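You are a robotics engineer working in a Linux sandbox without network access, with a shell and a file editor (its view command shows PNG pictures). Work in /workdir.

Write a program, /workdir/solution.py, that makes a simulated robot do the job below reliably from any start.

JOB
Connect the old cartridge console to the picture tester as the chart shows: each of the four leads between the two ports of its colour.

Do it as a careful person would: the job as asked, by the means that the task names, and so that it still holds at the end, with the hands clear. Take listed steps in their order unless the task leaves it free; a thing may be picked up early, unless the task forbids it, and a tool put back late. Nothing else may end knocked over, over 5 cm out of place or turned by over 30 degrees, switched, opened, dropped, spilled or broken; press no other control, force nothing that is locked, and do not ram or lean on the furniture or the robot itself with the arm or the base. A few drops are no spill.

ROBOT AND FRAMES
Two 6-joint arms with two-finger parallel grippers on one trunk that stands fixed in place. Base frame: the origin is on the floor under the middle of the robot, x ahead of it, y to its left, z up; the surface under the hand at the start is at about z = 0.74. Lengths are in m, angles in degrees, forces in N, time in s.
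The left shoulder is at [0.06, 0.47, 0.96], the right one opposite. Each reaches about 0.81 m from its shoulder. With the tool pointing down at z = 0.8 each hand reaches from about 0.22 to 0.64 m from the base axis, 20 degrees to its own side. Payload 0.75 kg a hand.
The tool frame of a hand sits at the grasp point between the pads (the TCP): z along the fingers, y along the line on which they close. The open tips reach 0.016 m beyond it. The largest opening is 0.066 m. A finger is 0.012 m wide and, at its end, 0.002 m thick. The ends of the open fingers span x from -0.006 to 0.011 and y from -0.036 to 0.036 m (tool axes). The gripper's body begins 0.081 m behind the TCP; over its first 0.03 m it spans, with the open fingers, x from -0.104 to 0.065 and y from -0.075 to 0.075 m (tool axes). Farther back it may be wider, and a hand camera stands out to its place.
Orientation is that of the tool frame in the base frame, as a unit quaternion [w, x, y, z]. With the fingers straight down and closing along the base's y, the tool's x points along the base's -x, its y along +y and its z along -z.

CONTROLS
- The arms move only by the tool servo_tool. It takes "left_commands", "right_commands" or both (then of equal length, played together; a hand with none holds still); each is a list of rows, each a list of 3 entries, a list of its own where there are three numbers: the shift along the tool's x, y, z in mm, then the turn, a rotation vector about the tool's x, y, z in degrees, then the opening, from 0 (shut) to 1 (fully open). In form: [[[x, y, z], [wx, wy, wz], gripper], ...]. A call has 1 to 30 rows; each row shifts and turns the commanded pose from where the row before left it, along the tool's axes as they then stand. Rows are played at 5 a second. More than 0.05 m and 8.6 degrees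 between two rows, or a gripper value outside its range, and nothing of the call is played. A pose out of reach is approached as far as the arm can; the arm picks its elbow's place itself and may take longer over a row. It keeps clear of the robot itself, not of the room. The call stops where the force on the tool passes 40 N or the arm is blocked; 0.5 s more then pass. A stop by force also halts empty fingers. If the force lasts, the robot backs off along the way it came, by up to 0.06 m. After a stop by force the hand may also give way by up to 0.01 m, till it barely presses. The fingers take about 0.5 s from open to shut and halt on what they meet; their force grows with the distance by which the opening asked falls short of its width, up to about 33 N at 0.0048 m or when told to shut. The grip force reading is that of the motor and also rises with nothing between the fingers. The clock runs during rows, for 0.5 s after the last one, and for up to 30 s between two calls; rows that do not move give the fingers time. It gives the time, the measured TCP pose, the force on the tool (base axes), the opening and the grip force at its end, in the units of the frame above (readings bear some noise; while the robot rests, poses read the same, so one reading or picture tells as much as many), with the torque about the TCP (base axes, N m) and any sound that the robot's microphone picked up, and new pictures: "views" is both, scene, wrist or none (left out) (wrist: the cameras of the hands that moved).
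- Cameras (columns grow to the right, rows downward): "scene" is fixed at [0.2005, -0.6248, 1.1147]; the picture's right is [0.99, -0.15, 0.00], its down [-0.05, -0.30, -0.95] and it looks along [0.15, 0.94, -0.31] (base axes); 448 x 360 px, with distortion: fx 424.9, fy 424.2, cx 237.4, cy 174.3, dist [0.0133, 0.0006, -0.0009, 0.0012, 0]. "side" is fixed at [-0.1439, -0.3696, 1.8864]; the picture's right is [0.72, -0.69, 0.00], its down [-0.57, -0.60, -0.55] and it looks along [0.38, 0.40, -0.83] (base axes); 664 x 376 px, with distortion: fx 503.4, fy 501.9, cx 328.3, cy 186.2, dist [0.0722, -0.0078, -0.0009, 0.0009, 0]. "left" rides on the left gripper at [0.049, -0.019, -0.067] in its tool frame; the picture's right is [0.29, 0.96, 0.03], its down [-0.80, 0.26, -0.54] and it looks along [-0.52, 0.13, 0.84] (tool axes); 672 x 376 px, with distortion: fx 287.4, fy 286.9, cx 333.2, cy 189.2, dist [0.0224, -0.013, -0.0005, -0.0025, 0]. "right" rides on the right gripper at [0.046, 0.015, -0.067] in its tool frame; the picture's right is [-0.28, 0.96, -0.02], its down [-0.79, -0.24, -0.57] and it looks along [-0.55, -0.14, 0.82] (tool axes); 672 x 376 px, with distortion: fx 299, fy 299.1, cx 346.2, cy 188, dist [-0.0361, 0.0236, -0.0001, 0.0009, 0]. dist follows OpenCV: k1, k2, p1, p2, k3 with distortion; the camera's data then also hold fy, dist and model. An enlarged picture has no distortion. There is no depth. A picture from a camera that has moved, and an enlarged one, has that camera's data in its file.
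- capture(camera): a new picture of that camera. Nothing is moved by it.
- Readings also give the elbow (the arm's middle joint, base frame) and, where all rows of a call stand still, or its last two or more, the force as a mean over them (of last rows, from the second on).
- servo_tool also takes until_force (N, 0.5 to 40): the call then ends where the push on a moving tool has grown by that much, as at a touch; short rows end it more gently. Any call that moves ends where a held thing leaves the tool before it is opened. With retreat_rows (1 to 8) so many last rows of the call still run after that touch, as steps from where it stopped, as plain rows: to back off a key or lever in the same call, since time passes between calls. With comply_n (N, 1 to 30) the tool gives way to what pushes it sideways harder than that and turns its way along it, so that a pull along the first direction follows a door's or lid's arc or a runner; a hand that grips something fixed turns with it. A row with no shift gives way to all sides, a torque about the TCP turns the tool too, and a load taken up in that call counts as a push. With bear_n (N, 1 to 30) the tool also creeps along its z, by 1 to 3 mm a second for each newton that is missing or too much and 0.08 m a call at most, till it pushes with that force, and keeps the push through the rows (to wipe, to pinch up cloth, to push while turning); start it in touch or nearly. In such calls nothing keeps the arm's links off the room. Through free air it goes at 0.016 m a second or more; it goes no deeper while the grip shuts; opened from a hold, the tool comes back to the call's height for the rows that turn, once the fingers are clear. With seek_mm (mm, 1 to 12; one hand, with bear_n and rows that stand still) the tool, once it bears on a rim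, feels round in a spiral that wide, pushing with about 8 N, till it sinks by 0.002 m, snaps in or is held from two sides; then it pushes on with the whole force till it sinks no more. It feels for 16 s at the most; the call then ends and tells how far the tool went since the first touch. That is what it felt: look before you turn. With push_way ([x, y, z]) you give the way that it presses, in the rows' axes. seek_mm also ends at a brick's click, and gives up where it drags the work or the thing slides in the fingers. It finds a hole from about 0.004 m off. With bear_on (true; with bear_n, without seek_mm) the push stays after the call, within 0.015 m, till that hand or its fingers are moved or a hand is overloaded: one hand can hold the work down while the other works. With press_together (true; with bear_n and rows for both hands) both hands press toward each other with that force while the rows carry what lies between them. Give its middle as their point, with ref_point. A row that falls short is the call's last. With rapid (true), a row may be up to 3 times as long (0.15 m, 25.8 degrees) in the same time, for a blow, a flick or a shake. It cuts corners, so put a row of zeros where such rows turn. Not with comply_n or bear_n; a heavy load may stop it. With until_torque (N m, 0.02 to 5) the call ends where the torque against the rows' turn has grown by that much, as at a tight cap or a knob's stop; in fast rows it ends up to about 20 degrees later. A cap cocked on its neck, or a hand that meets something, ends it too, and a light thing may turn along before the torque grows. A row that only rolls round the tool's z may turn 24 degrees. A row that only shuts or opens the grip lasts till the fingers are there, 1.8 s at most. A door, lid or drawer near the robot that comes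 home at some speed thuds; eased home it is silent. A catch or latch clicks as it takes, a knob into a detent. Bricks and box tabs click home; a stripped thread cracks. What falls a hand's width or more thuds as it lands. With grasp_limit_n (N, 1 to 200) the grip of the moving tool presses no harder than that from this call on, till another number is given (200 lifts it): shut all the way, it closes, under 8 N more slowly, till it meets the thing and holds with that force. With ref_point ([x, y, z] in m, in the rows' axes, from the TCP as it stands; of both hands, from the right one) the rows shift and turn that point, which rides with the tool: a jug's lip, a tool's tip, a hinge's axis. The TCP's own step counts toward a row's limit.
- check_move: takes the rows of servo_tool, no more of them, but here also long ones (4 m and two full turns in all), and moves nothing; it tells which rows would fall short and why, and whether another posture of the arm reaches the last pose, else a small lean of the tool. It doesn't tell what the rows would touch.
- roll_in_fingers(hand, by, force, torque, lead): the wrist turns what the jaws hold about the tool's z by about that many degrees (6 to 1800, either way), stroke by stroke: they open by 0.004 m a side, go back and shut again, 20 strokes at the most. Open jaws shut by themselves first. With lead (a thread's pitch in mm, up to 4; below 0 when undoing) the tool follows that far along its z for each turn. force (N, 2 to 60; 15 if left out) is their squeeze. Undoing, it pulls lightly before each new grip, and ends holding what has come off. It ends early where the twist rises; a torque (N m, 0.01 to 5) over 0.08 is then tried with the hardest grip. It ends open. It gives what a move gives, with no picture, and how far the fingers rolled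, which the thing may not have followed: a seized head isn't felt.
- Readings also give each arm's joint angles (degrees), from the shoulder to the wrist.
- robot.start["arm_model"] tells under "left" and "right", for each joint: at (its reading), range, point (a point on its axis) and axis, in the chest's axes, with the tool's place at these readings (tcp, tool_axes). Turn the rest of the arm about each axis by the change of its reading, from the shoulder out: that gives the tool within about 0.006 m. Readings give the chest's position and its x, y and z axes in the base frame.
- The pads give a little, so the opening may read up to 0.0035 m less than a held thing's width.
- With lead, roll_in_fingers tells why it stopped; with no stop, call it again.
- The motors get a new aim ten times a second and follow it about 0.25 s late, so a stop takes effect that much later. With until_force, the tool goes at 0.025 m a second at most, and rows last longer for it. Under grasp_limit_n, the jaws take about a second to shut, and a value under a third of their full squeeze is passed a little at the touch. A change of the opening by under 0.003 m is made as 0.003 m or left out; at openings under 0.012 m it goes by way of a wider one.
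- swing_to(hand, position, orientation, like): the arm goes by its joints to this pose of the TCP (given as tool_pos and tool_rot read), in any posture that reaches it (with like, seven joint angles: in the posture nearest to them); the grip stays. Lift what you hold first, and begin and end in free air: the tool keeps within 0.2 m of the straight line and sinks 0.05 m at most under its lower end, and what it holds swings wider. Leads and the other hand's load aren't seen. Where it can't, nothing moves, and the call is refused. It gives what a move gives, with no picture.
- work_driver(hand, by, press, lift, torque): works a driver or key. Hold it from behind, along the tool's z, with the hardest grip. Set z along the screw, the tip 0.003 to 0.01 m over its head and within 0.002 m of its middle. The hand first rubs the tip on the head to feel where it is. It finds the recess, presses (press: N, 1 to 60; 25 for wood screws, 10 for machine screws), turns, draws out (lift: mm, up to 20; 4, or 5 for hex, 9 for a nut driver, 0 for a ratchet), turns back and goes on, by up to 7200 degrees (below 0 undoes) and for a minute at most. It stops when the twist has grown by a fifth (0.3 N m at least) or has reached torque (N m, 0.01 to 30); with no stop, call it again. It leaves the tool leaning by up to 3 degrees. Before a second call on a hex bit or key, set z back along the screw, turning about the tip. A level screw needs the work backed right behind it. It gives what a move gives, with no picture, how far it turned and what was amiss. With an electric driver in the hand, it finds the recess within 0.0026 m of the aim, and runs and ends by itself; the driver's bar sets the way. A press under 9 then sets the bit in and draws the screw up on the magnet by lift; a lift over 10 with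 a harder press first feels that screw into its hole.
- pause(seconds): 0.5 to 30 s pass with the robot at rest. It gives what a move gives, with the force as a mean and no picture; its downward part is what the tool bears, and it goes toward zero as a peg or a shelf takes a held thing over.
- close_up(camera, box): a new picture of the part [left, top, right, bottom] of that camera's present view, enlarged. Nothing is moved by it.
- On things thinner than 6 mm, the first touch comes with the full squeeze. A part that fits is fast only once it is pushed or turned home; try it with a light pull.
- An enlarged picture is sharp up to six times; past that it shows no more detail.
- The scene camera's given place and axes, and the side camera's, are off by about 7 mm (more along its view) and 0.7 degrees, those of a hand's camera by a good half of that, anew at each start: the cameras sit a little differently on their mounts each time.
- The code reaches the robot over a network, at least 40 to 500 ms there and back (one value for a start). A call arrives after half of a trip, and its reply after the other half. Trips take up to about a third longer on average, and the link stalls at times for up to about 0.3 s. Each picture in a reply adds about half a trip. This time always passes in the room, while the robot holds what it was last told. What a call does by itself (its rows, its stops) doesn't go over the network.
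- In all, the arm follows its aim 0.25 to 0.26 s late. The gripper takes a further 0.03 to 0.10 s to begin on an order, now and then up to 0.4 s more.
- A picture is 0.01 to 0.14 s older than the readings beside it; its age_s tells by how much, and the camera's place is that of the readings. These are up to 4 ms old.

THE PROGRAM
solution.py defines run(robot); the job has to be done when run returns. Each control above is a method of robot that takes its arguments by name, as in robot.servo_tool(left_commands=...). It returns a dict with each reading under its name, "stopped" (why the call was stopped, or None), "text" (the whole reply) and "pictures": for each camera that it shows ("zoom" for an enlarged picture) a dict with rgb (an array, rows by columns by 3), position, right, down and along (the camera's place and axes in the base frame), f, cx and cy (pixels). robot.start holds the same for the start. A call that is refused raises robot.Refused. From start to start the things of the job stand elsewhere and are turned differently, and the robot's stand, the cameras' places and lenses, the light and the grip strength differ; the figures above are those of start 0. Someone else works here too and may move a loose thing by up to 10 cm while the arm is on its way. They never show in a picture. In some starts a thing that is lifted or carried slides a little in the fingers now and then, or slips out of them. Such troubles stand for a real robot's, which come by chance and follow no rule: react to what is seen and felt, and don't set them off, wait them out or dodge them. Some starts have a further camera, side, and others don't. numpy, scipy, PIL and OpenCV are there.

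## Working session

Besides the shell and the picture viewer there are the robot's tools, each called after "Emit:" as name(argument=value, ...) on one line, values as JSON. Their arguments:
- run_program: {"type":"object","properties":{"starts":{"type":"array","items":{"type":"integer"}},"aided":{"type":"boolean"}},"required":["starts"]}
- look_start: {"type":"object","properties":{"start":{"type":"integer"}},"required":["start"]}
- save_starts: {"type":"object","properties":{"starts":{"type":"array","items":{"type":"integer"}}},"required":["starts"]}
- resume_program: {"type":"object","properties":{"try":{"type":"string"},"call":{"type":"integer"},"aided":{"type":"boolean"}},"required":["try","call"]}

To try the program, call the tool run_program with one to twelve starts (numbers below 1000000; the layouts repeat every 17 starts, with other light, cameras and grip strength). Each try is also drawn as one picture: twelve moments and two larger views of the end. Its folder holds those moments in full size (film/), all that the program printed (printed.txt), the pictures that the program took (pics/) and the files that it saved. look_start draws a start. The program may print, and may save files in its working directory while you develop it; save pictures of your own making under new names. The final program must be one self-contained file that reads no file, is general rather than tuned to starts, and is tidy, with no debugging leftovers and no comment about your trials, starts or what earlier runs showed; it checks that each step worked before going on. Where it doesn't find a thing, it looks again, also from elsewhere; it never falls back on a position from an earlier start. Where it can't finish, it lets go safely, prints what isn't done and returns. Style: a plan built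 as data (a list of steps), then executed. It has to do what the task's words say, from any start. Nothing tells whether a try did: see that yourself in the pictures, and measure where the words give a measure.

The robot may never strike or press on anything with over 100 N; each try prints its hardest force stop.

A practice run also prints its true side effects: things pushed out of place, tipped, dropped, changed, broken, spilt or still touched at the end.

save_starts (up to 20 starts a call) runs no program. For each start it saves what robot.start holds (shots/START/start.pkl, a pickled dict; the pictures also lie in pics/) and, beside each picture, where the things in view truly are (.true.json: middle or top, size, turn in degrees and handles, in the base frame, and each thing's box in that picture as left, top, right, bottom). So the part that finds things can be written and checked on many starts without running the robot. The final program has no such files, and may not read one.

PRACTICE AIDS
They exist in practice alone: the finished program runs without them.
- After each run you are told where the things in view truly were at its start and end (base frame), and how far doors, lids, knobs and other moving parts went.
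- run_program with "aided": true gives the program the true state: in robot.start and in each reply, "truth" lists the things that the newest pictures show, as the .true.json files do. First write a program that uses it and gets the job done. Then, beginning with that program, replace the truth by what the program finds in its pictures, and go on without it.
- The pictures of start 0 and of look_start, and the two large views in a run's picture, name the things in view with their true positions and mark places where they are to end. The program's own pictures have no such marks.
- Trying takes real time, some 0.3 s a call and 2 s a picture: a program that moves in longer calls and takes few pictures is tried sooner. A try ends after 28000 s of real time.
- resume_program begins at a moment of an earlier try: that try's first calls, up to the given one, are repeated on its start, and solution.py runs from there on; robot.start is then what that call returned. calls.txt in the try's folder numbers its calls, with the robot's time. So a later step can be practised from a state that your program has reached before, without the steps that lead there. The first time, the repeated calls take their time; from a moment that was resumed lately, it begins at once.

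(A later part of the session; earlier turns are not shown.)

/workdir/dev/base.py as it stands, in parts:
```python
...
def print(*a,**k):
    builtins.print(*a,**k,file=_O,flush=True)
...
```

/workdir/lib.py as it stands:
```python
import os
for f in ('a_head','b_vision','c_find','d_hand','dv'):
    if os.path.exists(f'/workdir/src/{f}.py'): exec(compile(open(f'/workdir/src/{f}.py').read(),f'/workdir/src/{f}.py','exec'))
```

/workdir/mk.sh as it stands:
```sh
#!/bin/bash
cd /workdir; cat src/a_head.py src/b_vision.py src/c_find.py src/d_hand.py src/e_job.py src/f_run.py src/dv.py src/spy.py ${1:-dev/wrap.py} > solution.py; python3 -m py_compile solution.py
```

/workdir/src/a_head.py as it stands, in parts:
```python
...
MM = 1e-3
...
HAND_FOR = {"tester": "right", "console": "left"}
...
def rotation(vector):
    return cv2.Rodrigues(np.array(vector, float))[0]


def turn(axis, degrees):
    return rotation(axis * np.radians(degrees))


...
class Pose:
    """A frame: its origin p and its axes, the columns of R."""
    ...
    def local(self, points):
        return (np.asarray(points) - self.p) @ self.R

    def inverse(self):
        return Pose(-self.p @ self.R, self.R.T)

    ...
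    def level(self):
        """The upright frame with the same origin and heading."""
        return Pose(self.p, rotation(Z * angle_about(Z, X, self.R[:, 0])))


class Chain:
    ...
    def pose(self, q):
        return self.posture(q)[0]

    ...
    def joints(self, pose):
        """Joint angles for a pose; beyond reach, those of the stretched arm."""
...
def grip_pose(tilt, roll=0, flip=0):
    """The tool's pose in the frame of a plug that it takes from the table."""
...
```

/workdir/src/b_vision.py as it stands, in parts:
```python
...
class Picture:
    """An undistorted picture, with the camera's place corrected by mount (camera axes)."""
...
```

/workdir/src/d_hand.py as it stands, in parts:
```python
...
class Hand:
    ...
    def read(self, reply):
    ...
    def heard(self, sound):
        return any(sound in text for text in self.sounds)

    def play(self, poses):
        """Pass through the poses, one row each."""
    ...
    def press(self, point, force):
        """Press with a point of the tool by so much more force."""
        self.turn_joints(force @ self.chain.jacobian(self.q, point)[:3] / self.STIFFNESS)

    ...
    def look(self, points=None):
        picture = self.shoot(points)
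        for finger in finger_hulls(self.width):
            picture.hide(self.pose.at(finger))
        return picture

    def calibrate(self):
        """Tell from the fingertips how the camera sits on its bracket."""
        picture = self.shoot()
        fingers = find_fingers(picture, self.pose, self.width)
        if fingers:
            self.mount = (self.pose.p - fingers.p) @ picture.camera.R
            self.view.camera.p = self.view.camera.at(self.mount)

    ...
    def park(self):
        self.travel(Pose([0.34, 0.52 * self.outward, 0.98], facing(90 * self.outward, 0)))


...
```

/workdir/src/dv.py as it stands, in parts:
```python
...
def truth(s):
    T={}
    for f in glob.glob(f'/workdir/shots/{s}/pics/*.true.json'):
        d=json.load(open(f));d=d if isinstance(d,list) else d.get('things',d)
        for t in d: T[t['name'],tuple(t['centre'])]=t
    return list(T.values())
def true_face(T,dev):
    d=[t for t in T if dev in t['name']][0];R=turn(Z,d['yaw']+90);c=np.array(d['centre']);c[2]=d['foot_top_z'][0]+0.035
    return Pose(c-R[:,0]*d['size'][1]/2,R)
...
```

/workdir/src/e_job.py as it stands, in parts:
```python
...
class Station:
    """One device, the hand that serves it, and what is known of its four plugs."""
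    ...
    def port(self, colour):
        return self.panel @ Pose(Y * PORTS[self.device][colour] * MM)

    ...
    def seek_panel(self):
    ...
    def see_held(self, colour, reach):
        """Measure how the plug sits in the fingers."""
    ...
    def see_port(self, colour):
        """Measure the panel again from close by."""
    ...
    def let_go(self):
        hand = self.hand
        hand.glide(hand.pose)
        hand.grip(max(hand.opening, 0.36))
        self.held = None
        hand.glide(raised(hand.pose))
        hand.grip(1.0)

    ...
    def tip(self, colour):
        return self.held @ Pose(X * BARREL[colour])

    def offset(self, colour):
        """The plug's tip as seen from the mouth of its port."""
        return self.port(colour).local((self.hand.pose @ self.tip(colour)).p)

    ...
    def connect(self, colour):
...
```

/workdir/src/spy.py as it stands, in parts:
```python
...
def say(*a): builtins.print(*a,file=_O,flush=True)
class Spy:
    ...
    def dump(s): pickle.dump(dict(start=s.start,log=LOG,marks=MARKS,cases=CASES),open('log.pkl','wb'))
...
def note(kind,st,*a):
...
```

```bash
cd /workdir && cat >> src/spy.py <<'EOF'
def restore(robot,run,n):
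    """Stations as they were after call n of an earlier run."""
    D=pickle.load(open(f'/workdir/runs/{run}/log.pkl','rb'));robot.start=D['start'];L=D['log'][:n]
    S=[Station(robot,d) for d in HAND_FOR];S[0].other,S[1].other=S[1],S[0]
    for s in S:
        h=s.hand
        for l in L:
            a,r=l['args'],l['res']
            if 'left_tool_pos' in r: h.read(r)
            if a.get('hand')==h.side:
                w,*v=a['orientation'];h.aim=Pose(a['position'],Rotation.from_quat([*v,w]).as_matrix())
            for sh,sp,g in a.get(h.side+'_commands',[]) if l['name']=='servo_tool' else []:
                b=h.chain.joints(h.aim);h.aim=h.aim@Pose(np.array(sh)*MM,rotation(np.radians(sp)));h.opening=g;h.lag=np.clip(h.lag+h.chain.joints(h.aim)-b,-h.PLAY,h.PLAY)
            if r.get('stopped') and (a.get('hand')==h.side or h.side+'_commands' in a): h.aim=h.pose
            if a.get('camera')==h.side and not h.mount.any():
                h.shoot=lambda:Picture(r['pictures']['zoom'],h.mount);h.calibrate();del h.shoot
        h.sounds=[]
        for c in D['cases']:
            if c['n']<=n and c['res'] and L[c['n']-1]['args']['camera']==h.side:
                if c['f']=='find_panel': s.panel=Pose(*c['res'][1:])
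                else: s.lying[c['args'][0]]=Pose(*c['res'][1:]).level()
        s.seated={l['tag'].split()[1] for l in L if 'snap' in str(l['res'].get('heard')) and l['tag'].startswith(s.device)}
    return S
def tdev(robot,dev):
    t=[t for t in robot.truth or [] if dev in t['name']];return t and (t[0]['centre'],t[0]['yaw'],t[0]['tilt'])
EOF
cat > dev/f2.py <<'EOF'
def run(robot):
  robot=Spy(robot)
  try:
    s=restore(robot,'021_start3',210)[1];h=s.hand;c='black';s.held=grip_pose(35).inverse();s.held.p=np.array([13.6,-.4,22.2])*MM
    s.see_held(c,2*MM);s.see_port(c);tip=s.tip(c);R=s.panel.level().R;idle=R@[-2,2,1];p0=s.port(c)
    for f,d in [(6,3),(6,6),(7,8),(8,9),(9,10),(10,10),(11,10),(12,10),(13,10),(14,10),(15,11),(16,12),(17,13),(18,14),(19,15),(20,16),(21,16),(22,16)]:
        e=(R@[f,0,-d]-(idle-h.force))@R;h.press(tip.p,R@(e*[.7,.3,.7]));note(f'push {f} {d}',s,c)
        if h.heard('snap') or p0.local((h.pose@tip).p)[0]>14: break
        if f%2==0: s.see_held(c,1*MM);say(tdev(robot,'console'))
    s.let_go();s.seated.add(c);h.look();say(tdev(robot,'console'))
  except Exception: say(traceback.format_exc())
  finally: robot.dump()
EOF
./mk.sh dev/f2.py
```

```text
(no output)
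```

Emit:
resume_program(try="021_start3", call=210, aided=true)

```text
start 3: the program ran to its end; ended at 234 s after 2 calls; force stops 0; side effects: none; picture: runs/022_start3/film.png
truly, at the start (base frame, m): red lead middle [0.238, -0.036, 0.745]; red plug middle [0.256, 0.247, 0.748], turned -4.0 degrees; red plug middle [0.221, -0.318, 0.748], turned -4.0 degrees; black lead middle [0.288, -0.028, 0.745]; black plug middle [0.299, 0.255, 0.748], turned -2.0 degrees; black plug middle [0.278, -0.312, 0.748], turned -2.0 degrees; yellow lead middle [0.333, -0.107, 0.745]; yellow plug middle [0.312, 0.175, 0.748], turned 5.0 degrees; yellow plug middle [0.358, -0.389, 0.748], turned 4.0 degrees; white lead middle [0.371, -0.007, 0.745]; white plug middle [0.387, 0.272, 0.748], turned -6.0 degrees; white plug middle [0.33, -0.28, 0.748], turned -25.0 degrees; old cartridge console middle [0.458, 0.051, 0.787], turned -92.0 degrees; picture tester middle [0.445, -0.195, 0.783], turned -83.0 degrees; wiring chart middle [0.642, -0.02, 0.884], turned -93.0 degrees
truly, at the end (base frame, m): red lead middle [0.238, -0.036, 0.745]; red plug middle [0.256, 0.247, 0.748], turned -4.0 degrees; red plug middle [0.221, -0.318, 0.748], turned -4.0 degrees; black lead middle [0.288, -0.028, 0.745]; black plug middle [0.299, 0.255, 0.748], turned -2.0 degrees; black plug middle [0.278, -0.312, 0.748], turned -2.0 degrees; yellow lead middle [0.333, -0.107, 0.745]; yellow plug middle [0.312, 0.175, 0.748], turned 5.0 degrees; yellow plug middle [0.358, -0.389, 0.748], turned 4.0 degrees; white lead middle [0.371, -0.007, 0.745]; white plug middle [0.387, 0.272, 0.748], turned -6.0 degrees; white plug middle [0.33, -0.28, 0.748], turned -25.0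 degrees; old cartridge console middle [0.465, 0.054, 0.787], turned -100.0 degrees; wiring chart middle [0.642, -0.02, 0.884], turned -93.0 degrees; picture tester middle [0.445, -0.195, 0.783], turned -83.0 degrees; light switch rocker middle [0.722, -0.496, 1.195], turned to 7.0 degrees (shut -7.0, open 7.0)
truly, parts that move: light switch rocker turns from -7 (shut) to 7 (open) degrees: 7 at the start, 7 to 7 on the way, 7 at the end
```

```bash
cd /workdir; cat runs/022*/out.txt | cut -c1-150
```

```text
  #1 held [13.6 -0.4 22.2] tilt 35.0 yaw -0.0 0 0.0 tip[2.5 -0.3 -0.3] ang[-0.4 1.8] F[-8 2 3] f1281
  #2 port d[-3.8 0.8 -1.9] 5 0.05 tip[6.3 -1.1 1.6] ang[-0.4 1.8] F[-8 2 3]
Traceback (most recent call last):
  File "solution.py", line 1144, in run
    s.see_held(c,2*MM);s.see_port(c);tip=s.tip(c);R=s.panel.level().R;idle=R@[-2,2,1];p0=s.port(c)
                       ~~~~~~~~~~^^^
  File "solution.py", line 746, in see_port
    raise Setback("the port is not where it was")
<run_path>.Setback: the port is not where it was
```

```bash
cd /workdir && python3 - <<'EOF'
exec(open('lib.py').read())
def show(n,T): print(n,sorted({(t['name'][-7:],tuple(t['centre']),t['yaw'],t['size'][0]) for t in T if 'console' in t['name'] or 'tester' in t['name']}))
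for s in list(range(18))+[20,26,30,43,47,60,900011]: show(s,truth(s))
for d in ('019_start3','021_start3'):
    D=pickle.load(open(f'runs/{d}/log.pkl','rb'));show(d,D['start']['truth']);print(D['start']['right_tool_pos'],D['start']['left_tool_pos'],D['start']['pictures']['left']['f'])
EOF
```

```text
0 [(' tester', (0.465, -0.009, 0.782), -83.0, 0.215), ('console', (0.465, 0.316, 0.786), -82.0, 0.215)]
1 [(' tester', (0.535, -0.07, 0.786), -89.0, 0.216), ('console', (0.546, 0.247, 0.791), -87.0, 0.216)]
2 [(' tester', (0.498, -0.245, 0.78), -111.0, 0.211), ('console', (0.523, 0.002, 0.784), -108.0, 0.211)]
3 [(' tester', (0.445, -0.195, 0.783), -83.0, 0.209), ('console', (0.458, 0.051, 0.787), -92.0, 0.209)]
4 [(' tester', (0.523, -0.087, 0.779), -77.0, 0.219), ('console', (0.523, 0.175, 0.784), -89.0, 0.219)]
5 [(' tester', (0.495, -0.138, 0.779), -90.0, 0.216), ('console', (0.477, 0.118, 0.783), -96.0, 0.216)]
6 [(' tester', (0.536, -0.012, 0.787), -84.0, 0.212), ('console', (0.492, 0.295, 0.791), -85.0, 0.212)]
7 [(' tester', (0.498, -0.113, 0.778), -87.0, 0.208), ('console', (0.51, 0.162, 0.783), -87.0, 0.208)]
8 [(' tester', (0.514, -0.037, 0.774), -99.0, 0.206), ('console', (0.518, 0.225, 0.778), -101.0, 0.206)]
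9 [(' tester', (0.434, -0.165, 0.773), -95.0, 0.218), ('console', (0.467, 0.111, 0.777), -95.0, 0.218)]
10 [(' tester', (0.485, -0.048, 0.776), -97.0, 0.216), ('console', (0.519, 0.241, 0.78), -89.0, 0.216)]
11 [(' tester', (0.507, -0.096, 0.781), -67.0, 0.214), ('console', (0.518, 0.175, 0.786), -95.0, 0.214)]
12 [(' tester', (0.506, -0.038, 0.786), -86.0, 0.21), ('console', (0.485, 0.204, 0.79), -81.0, 0.21)]
13 [(' tester', (0.442, -0.15, 0.789), -99.0, 0.216), ('console', (0.468, 0.116, 0.793), -113.0, 0.216)]
14 [(' tester', (0.484, -0.06, 0.774), -90.0, 0.209), ('console', (0.513, 0.213, 0.779), -81.0, 0.209)]
15 [(' tester', (0.497, -0.067, 0.775), -86.0, 0.211), ('console', (0.486, 0.211, 0.779), -100.0, 0.211)]
16 [(' tester', (0.489, -0.143, 0.776), -90.0, 0.213), ('console', (0.469, 0.17, 0.78), -83.0, 0.213)]
17 [(' tester', (0.465, -0.009, 0.782), -83.0, 0.215), ('console', (0.465, 0.316, 0.786), -82.0, 0.215)]
20 [(' tester', (0.445, -0.195, 0.783), -83.0, 0.209), ('console', (0.458, 0.051, 0.787), -92.0, 0.209)]
26 [(' tester', (0.434, -0.165, 0.773), -95.0, 0.218), ('console', (0.467, 0.111, 0.777), -95.0, 0.218)]
30 [(' tester', (0.442, -0.15, 0.789), -99.0, 0.216), ('console', (0.468, 0.116, 0.793), -113.0, 0.216)]
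43 [(' tester', (0.434, -0.165, 0.773), -95.0, 0.218), ('console', (0.467, 0.111, 0.777), -95.0, 0.218)]
47 [(' tester', (0.442, -0.15, 0.789), -99.0, 0.216), ('console', (0.468, 0.116, 0.793), -113.0, 0.216)]
60 [(' tester', (0.434, -0.165, 0.773), -95.0, 0.218), ('console', (0.467, 0.111, 0.777), -95.0, 0.218)]
900011 [(' tester', (0.484, -0.059, 0.774), -90.0, 0.209), ('console', (0.513, 0.213, 0.779), -81.0, 0.209)]
019_start3 [(' tester', (0.445, -0.195, 0.783), -83.0, 0.209), ('console', (0.458, 0.051, 0.787), -92.0, 0.209)]
[0.2962, -0.1925, 1.0882] [0.3494, 0.0442, 1.019] 279.2
021_start3 [(' tester', (0.461, -0.164, 0.785), -90.0, 0.22), ('console', (0.458, 0.137, 0.789), -83.0, 0.22)]
[0.3002, -0.1864, 1.09] [0.3487, 0.0512, 1.0212] 279.2
```

```bash
cd /workdir && cat > dev/f3.py <<'EOF'
def push_home(s,c,idle):
    h=s.hand;robot=SPY[0];tip=s.tip(c);R=s.panel.level().R;say(tdev(robot,s.device))
    for f,d in [(6,3),(6,6),(7,8),(8,9),(9,10),(10,10),(11,10),(12,10),(13,10),(14,10),(15,11),(16,12),(17,13),(18,14),(19,15),(20,16),(21,16),(22,16)]:
        e=(R@[f,0,-d]-(idle-h.force))@R;h.press(tip.p,R@(e*[.7,.3,.7]));note(f'push {f} {d}',s,c)
        if h.heard('snap') or s.offset(c)[0]>.013: break
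        if f%3==0: s.see_held(c,1*MM)
    h.look();say(tdev(robot,s.device))
Station.push_home=push_home
def run(robot):
  robot=Spy(robot)
  try:
    S=[Station(robot,d) for d in HAND_FOR];S[0].other,S[1].other=S[1],S[0]
    for s in S: s.hand.park()
    s=S[1];s.seek_panel();S[0].panel=true_face(robot.start['truth'],'tester')
    for c in ('black',):
        TAG[0]=s.device+' '+c;say('==',TAG[0])
        try: s.connect(c)
        except Setback as e: say('SETBACK',e)
  except Exception: say(traceback.format_exc())
  finally: robot.dump()
EOF
./mk.sh dev/f3.py
```

```text
(no output)
```

Emit:
run_program(starts=[1,3,11], aided=true)

```text
start 1: the program ran to its end; ended at 51 s after 44 calls; force stops 0; side effects: av power console plug is still touched; picture: runs/023_start1/film.png
truly, at the start (base frame, m): red lead middle [0.337, 0.176, 0.748]; red plug middle [0.361, 0.457, 0.75], turned -6.0 degrees; red plug middle [0.308, -0.104, 0.75], turned -5.0 degrees; black lead middle [0.334, 0.035, 0.748]; black plug middle [0.38, 0.313, 0.75], turned -19.0 degrees; black plug middle [0.307, -0.247, 0.75], turned -5.0 degrees; yellow lead middle [0.406, 0.172, 0.747]; yellow plug middle [0.426, 0.455, 0.75], turned -4.0 degrees; yellow plug middle [0.387, -0.111, 0.75], turned -4.0 degrees; white lead middle [0.454, 0.149, 0.747]; white plug middle [0.485, 0.431, 0.75], turned -6.0 degrees; white plug middle [0.423, -0.133, 0.75], turned -6.0 degrees; picture tester middle [0.535, -0.07, 0.786], turned -89.0 degrees; old cartridge console middle [0.546, 0.247, 0.791], turned -87.0 degrees
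truly, at the end (base frame, m): red lead middle [0.344, 0.178, 0.748]; red plug middle [0.361, 0.457, 0.75], turned -6.0 degrees; red plug middle [0.309, -0.097, 0.75], turned -14.0 degrees; black lead middle [0.35, 0.103, 0.753]; black plug middle [0.45, 0.305, 0.784], turned -107.0 degrees; black plug middle [0.315, -0.173, 0.75], turned -6.0 degrees; yellow lead middle [0.406, 0.172, 0.747]; yellow plug middle [0.426, 0.455, 0.75], turned -4.0 degrees; yellow plug middle [0.387, -0.111, 0.75], turned -4.0 degrees; white lead middle [0.454, 0.149, 0.747]; white plug middle [0.485, 0.431, 0.75], turned -6.0 degrees; white plug middle [0.423, -0.133, 0.75], turned -6.0 degrees; old cartridge console middle [0.546, 0.247, 0.791], turned -87.0 degrees; wiring chart middle [0.728, 0.09, 0.888], turned -92.0 degrees; picture tester middle [0.535, -0.07, 0.786], turned -89.0 degrees; carton leaflet middle [0.595, 0.127, 0.536], turned -2.0 degrees
truly, parts that move: light switch rocker turns from -7 (shut) to 7 (open) degrees: 7 at the start, 7 to 7 on the way, 7 at the end

start 3: the program ran to its end; ended at 92 s after 81 calls; force stops 0; side effects: none; picture: runs/023_start3/film.png
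truly, at the start (base frame, m): red lead middle [0.238, -0.036, 0.745]; red plug middle [0.256, 0.247, 0.748], turned -4.0 degrees; red plug middle [0.221, -0.318, 0.748], turned -4.0 degrees; black lead middle [0.288, -0.028, 0.745]; black plug middle [0.299, 0.255, 0.748], turned -2.0 degrees; black plug middle [0.278, -0.312, 0.748], turned -2.0 degrees; yellow lead middle [0.333, -0.107, 0.745]; yellow plug middle [0.312, 0.175, 0.748], turned 5.0 degrees; yellow plug middle [0.358, -0.389, 0.748], turned 4.0 degrees; white lead middle [0.371, -0.007, 0.745]; white plug middle [0.387, 0.272, 0.748], turned -6.0 degrees; white plug middle [0.33, -0.28, 0.748], turned -25.0 degrees; old cartridge console middle [0.458, 0.051, 0.787], turned -92.0 degrees; picture tester middle [0.445, -0.195, 0.783], turned -83.0 degrees; wiring chart middle [0.642, -0.02, 0.884], turned -93.0 degrees
truly, at the end (base frame, m): red lead middle [0.238, -0.036, 0.745]; red plug middle [0.256, 0.247, 0.748], turned -4.0 degrees; red plug middle [0.221, -0.318, 0.748], turned -4.0 degrees; black lead middle [0.29, -0.026, 0.747]; black plug middle [0.403, 0.141, 0.749], turned -83.0 degrees; black plug middle [0.278, -0.298, 0.748], turned -3.0 degrees; yellow lead middle [0.333, -0.107, 0.745]; yellow plug middle [0.312, 0.175, 0.748], turned 6.0 degrees; yellow plug middle [0.358, -0.389, 0.748], turned 4.0 degrees; white lead middle [0.371, -0.007, 0.745]; white plug middle [0.387, 0.272, 0.748], turned -6.0 degrees; white plug middle [0.33, -0.28, 0.748], turned -25.0 degrees; picture tester middle [0.445, -0.195, 0.783], turned -83.0 degrees; light switch rocker middle [0.722, -0.496, 1.195], turned to 7.0 degrees (shut -7.0, open 7.0)
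truly, parts that move: light switch rocker turns from -7 (shut) to 7 (open) degrees: 7 at the start, 7 to 7 on the way, 7 at the end

start 11: the program ran to its end; ended at 74 s after 80 calls; force stops 0; side effects: none; picture: runs/023_start11/film.png
truly, at the start (base frame, m): red lead middle [0.311, 0.029, 0.742]; red plug middle [0.307, 0.312, 0.745], turned 1.0 degrees; red plug middle [0.316, -0.255, 0.745], turned 0.0 degrees; black lead middle [0.339, 0.117, 0.743]; black plug middle [0.367, 0.4, 0.745], turned -5.0 degrees; black plug middle [0.278, -0.155, 0.746], turned -38.0 degrees; yellow lead middle [0.396, 0.025, 0.745]; yellow plug middle [0.39, 0.299, 0.745], turned 21.0 degrees; yellow plug middle [0.368, -0.254, 0.745], turned 176.0 degrees; white lead middle [0.426, 0.146, 0.742]; white plug middle [0.466, 0.426, 0.745], turned -8.0 degrees; white plug middle [0.369, -0.131, 0.745], turned -17.0 degrees; picture tester middle [0.507, -0.096, 0.781], turned -67.0 degrees; old cartridge console middle [0.518, 0.175, 0.786], turned -95.0 degrees; wiring chart middle [0.713, 0.091, 0.881], turned -96.0 degrees
truly, at the end (base frame, m): red lead middle [0.311, 0.029, 0.742]; red plug middle [0.307, 0.312, 0.745], turned 1.0 degrees; red plug middle [0.316, -0.255, 0.745], turned 0.0 degrees; black lead middle [0.335, 0.118, 0.745]; black plug middle [0.465, 0.263, 0.767], turned -36.0 degrees; black plug middle [0.279, -0.146, 0.745], turned -17.0 degrees; yellow lead middle [0.396, 0.025, 0.745]; yellow plug middle [0.39, 0.299, 0.745], turned 21.0 degrees; yellow plug middle [0.368, -0.254, 0.745], turned 176.0 degrees; white lead middle [0.426, 0.146, 0.742]; white plug middle [0.466, 0.426, 0.745], turned -8.0 degrees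; white plug middle [0.369, -0.131, 0.745], turned -17.0 degrees; old cartridge console middle [0.52, 0.18, 0.786], turned -102.0 degrees
```

```bash
cd /workdir; for d in runs/023*; do echo $d; grep -A40 '^(\[' $d/out.txt | sed 's/ang.*F/F/' | cut -c1-100; grep SETB $d/out.txt; done
```

```text
runs/023_start1
SETBACK the port is not where it was
runs/023_start11
([0.518, 0.175, 0.786], -95.0, 0)
  #51 push 6 3 tip[2.9 1.4 0.7] F[-3 -0 -5]
  #52 held [12.0 0.5 25.0] tilt 35.6 yaw 0.3 55 1.0 tip[2.5 1.6 -0.3] F[-3 -0 -5] f1473
  #53 push 6 6 tip[2.9 2.0 -0.6] F[-5 -1 1]
  #54 held [12.2 0.4 25.1] tilt 36.0 yaw 0.4 57 1.0 tip[3.1 2.1 -0.7] F[-5 -1 1] f1493
  #55 push 7 8 tip[3.4 2.5 -0.8] F[-4 -0 3]
  #56 push 8 9 tip[3.7 2.1 -1.4] F[-7 -2 6]
  #57 push 9 10 tip[3.7 2.2 -1.4] F[-9 0 8]
  #58 held [12.0 0.6 25.1] tilt 36.0 yaw 0.4 55 1.0 tip[3.5 2.0 -1.5] F[-9 0 8] f1493
  #59 push 10 10 tip[3.5 1.9 -1.6] F[-9 -1 8]
  #60 push 11 10 tip[3.6 1.7 -2.0] F[-11 1 8]
  #61 push 12 10 tip[3.5 1.8 -2.4] F[-12 1 7]
  #62 held [12.4 0.4 24.6] tilt 35.3 yaw 0.1 55 1.0 tip[3.6 1.9 -1.7] F[-12 1 7] f1493
  #63 push 13 10 tip[3.7 1.9 -1.8] F[-15 1 9]
  #64 push 14 10 tip[3.7 1.9 -1.8] F[-15 1 8]
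  #65 push 15 11 tip[3.6 2.1 -2.3] F[-10 1 7]
  #66 held [12.8 0.5 24.1] tilt 33.4 yaw 0.1 55 1.0 tip[3.5 1.8 -1.4] F[-10 1 7] f1493
  #67 push 16 12 tip[3.8 2.2 -2.8] F[-13 -0 8]
  #68 push 17 13 tip[5.0 3.4 -3.6] F[-12 -2 5]
  #69 push 18 14 tip[7.6 5.1 -5.5] F[-11 -2 6]
  #70 held [13.8 0.5 21.3] tilt 29.2 yaw 1.2 45 0.87 tip[6.8 4.3 -2.1] F[-11 -2 6] f1474
  #71 push 19 15 tip[8.7 6.1 -3.6] F[-10 -3 5]
  #72 push 20 16 tip[10.0 7.0 -5.5] F[-8 -4 4]
  #73 push 21 16 tip[13.9 10.3 -8.2] F[-8 -5 3]
([0.52, 0.179, 0.786], -101.0, 0)
  #74 seated tip[13.9 10.3 -8.2] F[-8 -5 3]
runs/023_start3
([0.458, 0.051, 0.787], -92.0, 0)
  #58 push 6 3 tip[2.4 0.0 -0.8] F[-7 -2 5]
  #59 held [9.8 0.7 25.1] tilt 34.5 yaw -0.2 40 0.95 tip[2.5 0.2 -1.1] F[-7 -2 5] f1461
  #60 push 6 6 tip[2.4 0.2 -1.2] F[-4 1 7]
  #61 held [9.9 0.9 24.9] tilt 34.5 yaw -0.1 39 0.93 tip[2.3 -0.0 -1.0] F[-4 1 7] f1461
  #62 push 7 8 tip[2.4 -0.0 -1.1] F[-5 -1 7]
  #63 push 8 9 tip[2.6 0.0 -1.8] F[-7 -2 9]
  #64 push 9 10 tip[2.2 0.1 -2.4] F[-8 -2 9]
  #65 held [10.7 0.8 24.3] tilt 31.2 yaw 0.1 43 0.98 tip[2.5 0.1 -0.9] F[-8 -2 9] f1461
  #66 push 10 10 tip[2.6 0.1 -1.2] F[-9 -1 8]
  #67 push 11 10 tip[2.6 0.3 -2.4] F[-8 -4 9]
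  #68 push 12 10 tip[2.5 0.1 -3.1] F[-9 -2 8]
  #69 held [11.2 0.9 23.0] tilt 26.2 yaw 0.3 43 1.0 tip[2.1 0.0 -0.9] F[-9 -2 8] f1422
  #70 push 13 10 tip[3.0 0.4 -3.5] F[-10 -2 7]
  #71 push 14 10 tip[3.4 0.4 -5.0] F[-11 -5 7]
  #72 push 15 11 tip[4.9 1.9 -6.1] F[-10 -4 9]
  #73 held [11.2 0.9 23.0] tilt 26.2 yaw 0.3 0 0.0 tip[4.9 1.9 -6.1] F[-10 -4 9] f1383
  #74 push 16 12 tip[13.4 11.8 -10.0] F[-5 -4 2]
([0.459, 0.058, 0.787], -100.0, 0)
  #75 seated tip[13.4 11.8 -10.0] F[-5 -4 2]
```

```bash
cd /workdir && cat > dev/f4.py <<'EOF'
def run(robot):
  robot=Spy(robot)
  try:
    s=restore(robot,'023_start3',57)[1];h=s.hand;c='black';s.held=grip_pose(35).inverse();s.held.p=np.array([9.8,.7,25.1])*MM
    s.see_held(c,2*MM);s.see_port(c);tip=s.tip(c);R=s.panel.level().R;idle=R@[-1,0,1]
    for i,deg in enumerate([12,-24,24,-24,24,-24,24,-24]):
        for k in range(2):
            e=(R@[7,0,0]-(idle-h.force))@R;h.press(tip.p,R@(e*.7))
        note('push',s,c)
        T=h.aim@tip;h.play([T@Pose(R=turn(X,deg*(j+1)/6))@tip.inverse() for j in range(6)]);note(f'twist {deg}',s,c)
        s.see_held(c,1*MM);s.see_port(c);say(tdev(robot,'console'))
        if h.heard('snap'): break
  except Exception: say(traceback.format_exc())
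  finally: robot.dump()
EOF
./mk.sh dev/f4.py; grep -B12 -m1 '^(\[' runs/023_start3/out.txt; tail -5 runs/023_start1/out.txt
```

```text
  #32 shut 0.0093
  #38 panel [410 51 766][0.5 0.2 -2.6] [(231, 0.95), (230, 0.95), (231, 0.95), (228, 0.94)]
  #39 held [9.6 1.1 25.7] tilt 34.6 yaw -0.5 41 1.0 tip[-30.7 3.4 73.7] ang[0.8 1.1] F[1 -1 2] f802
  #39 roll 0 25.0
  #44 held [10.2 0.6 25.2] tilt 34.5 yaw -0.4 44 1.0 tip[-12.6 0.9 2.9] ang[-0.3 -1.1] F[2 -3 -2] f1461
  #45 port d[-2.1 -0.6 4.9] 103 0.93 tip[-10.4 1.6 -2.2] ang[-0.4 -1.6] F[2 -3 -2]
  #52 port d[-0.4 0.1 -0.3] 113 0.94 tip[-2.2 -0.3 0.3] ang[0.2 -0.4] F[1 -1 -2]
  #53 adv tip[0.5 -1.0 0.6] ang[0.2 0.1] F[-0 0 1]
  #54 feel tip[1.2 0.1 0.1] ang[0.2 0.1] F[-3 2 2]
  #55 feel tip[2.1 0.5 -0.5] ang[0.2 -0.0] F[-7 1 -1]
  #56 held [9.9 0.8 24.8] tilt 34.4 yaw -0.2 41 0.98 tip[1.6 0.2 -0.4] ang[-0.0 0.0] F[-7 1 -1] f1331
  #57 port d[-0.3 0.4 -0.0] 108 0.98 tip[1.8 -0.2 -0.4] ang[0.1 0.1] F[-7 1 -1]
([0.458, 0.051, 0.787], -92.0, 0)
  #37 held [11.1 0.3 25.6] tilt 38.8 yaw 0.0 50 0.96 tip[-24.5 11.5 76.9] ang[2.2 -3.2] F[1 -1 0] f777
  #37 roll 15 20.5
  #43 held [11.7 0.2 24.2] tilt 39.3 yaw 0.1 52 1.0 tip[-12.6 -0.5 6.8] ang[0.8 -3.1] F[1 0 1] f1420
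  #44 port d[1.4 -2.1 2.7] 12 0.1 tip[-14.2 1.5 4.0] ang[0.9 -3.1] F[1 0 1]
SETBACK the port is not where it was
```

Emit:
resume_program(try="023_start3", call=57, aided=true)

```text
start 3: the program ran to its end; ended at 76 s after 7 calls; force stops 0; side effects: av power console plug is still touched; picture: runs/024_start3/film.png
truly, at the start (base frame, m): red lead middle [0.238, -0.036, 0.745]; red plug middle [0.256, 0.247, 0.748], turned -4.0 degrees; red plug middle [0.221, -0.318, 0.748], turned -4.0 degrees; black lead middle [0.288, -0.028, 0.745]; black plug middle [0.299, 0.255, 0.748], turned -2.0 degrees; black plug middle [0.278, -0.312, 0.748], turned -2.0 degrees; yellow lead middle [0.333, -0.107, 0.745]; yellow plug middle [0.312, 0.175, 0.748], turned 5.0 degrees; yellow plug middle [0.358, -0.389, 0.748], turned 4.0 degrees; white lead middle [0.371, -0.007, 0.745]; white plug middle [0.387, 0.272, 0.748], turned -6.0 degrees; white plug middle [0.33, -0.28, 0.748], turned -25.0 degrees; old cartridge console middle [0.458, 0.051, 0.787], turned -92.0 degrees; picture tester middle [0.445, -0.195, 0.783], turned -83.0 degrees; wiring chart middle [0.642, -0.02, 0.884], turned -93.0 degrees
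truly, at the end (base frame, m): red lead middle [0.238, -0.036, 0.745]; red plug middle [0.256, 0.247, 0.748], turned -4.0 degrees; red plug middle [0.221, -0.318, 0.748], turned -4.0 degrees; black lead middle [0.288, -0.027, 0.75]; black plug middle [0.396, 0.128, 0.777], turned -92.0 degrees; black plug middle [0.278, -0.298, 0.748], turned -3.0 degrees; yellow lead middle [0.333, -0.107, 0.745]; yellow plug middle [0.312, 0.175, 0.748], turned 5.0 degrees; yellow plug middle [0.358, -0.389, 0.748], turned 4.0 degrees; white lead middle [0.371, -0.007, 0.745]; white plug middle [0.387, 0.272, 0.748], turned -6.0 degrees; white plug middle [0.33, -0.28, 0.748], turned -25.0 degrees; old cartridge console middle [0.459, 0.055, 0.787], turned -96.0 degrees; wiring chart middle [0.642, -0.02, 0.884], turned -93.0 degrees; picture tester middle [0.445, -0.195, 0.783], turned -83.0 degrees; light switch rocker middle [0.722, -0.496, 1.195], turned to 7.0 degrees (shut -7.0, open 7.0)
truly, parts that move: light switch rocker turns from -7 (shut) to 7 (open) degrees: 7 at the start, 7 to 7 on the way, 7 at the end
```

```bash
cd /workdir && cat runs/024*/out.txt | cut -c1-150
```

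```text
  #1 held [10.3 0.9 25.1] tilt 34.5 yaw -0.2 43 0.98 tip[-0.5 -0.4 4.7] ang[0.1 0.6] F[-7 1 -1] f1348
  #2 port d[-2.5 -0.3 4.7] 101 0.96 tip[1.8 -0.2 -0.2] ang[0.2 0.2] F[-7 1 -1]
  #4 push tip[6.1 3.5 -0.3] ang[0.7 0.3] F[-5 -2 -0]
  #5 twist 12 tip[9.1 8.5 -0.4] ang[1.5 0.2] F[-5 -0 1]
  #6 held [10.0 1.0 25.0] tilt 34.5 yaw 0.1 39 0.93 tip[8.9 8.3 -0.6] ang[1.1 0.1] F[-5 -0 1] f1461
  #7 port d[-0.5 10.2 6.0] 39 0.4 tip[9.5 -1.9 -6.6] ang[1.0 0.2] F[-6 -0 1]
Traceback (most recent call last):
  File "solution.py", line 1150, in run
    s.see_held(c,1*MM);s.see_port(c);say(tdev(robot,'console'))
                       ~~~~~~~~~~^^^
  File "solution.py", line 746, in see_port
    raise Setback("the port is not where it was")
<run_path>.Setback: the port is not where it was
```

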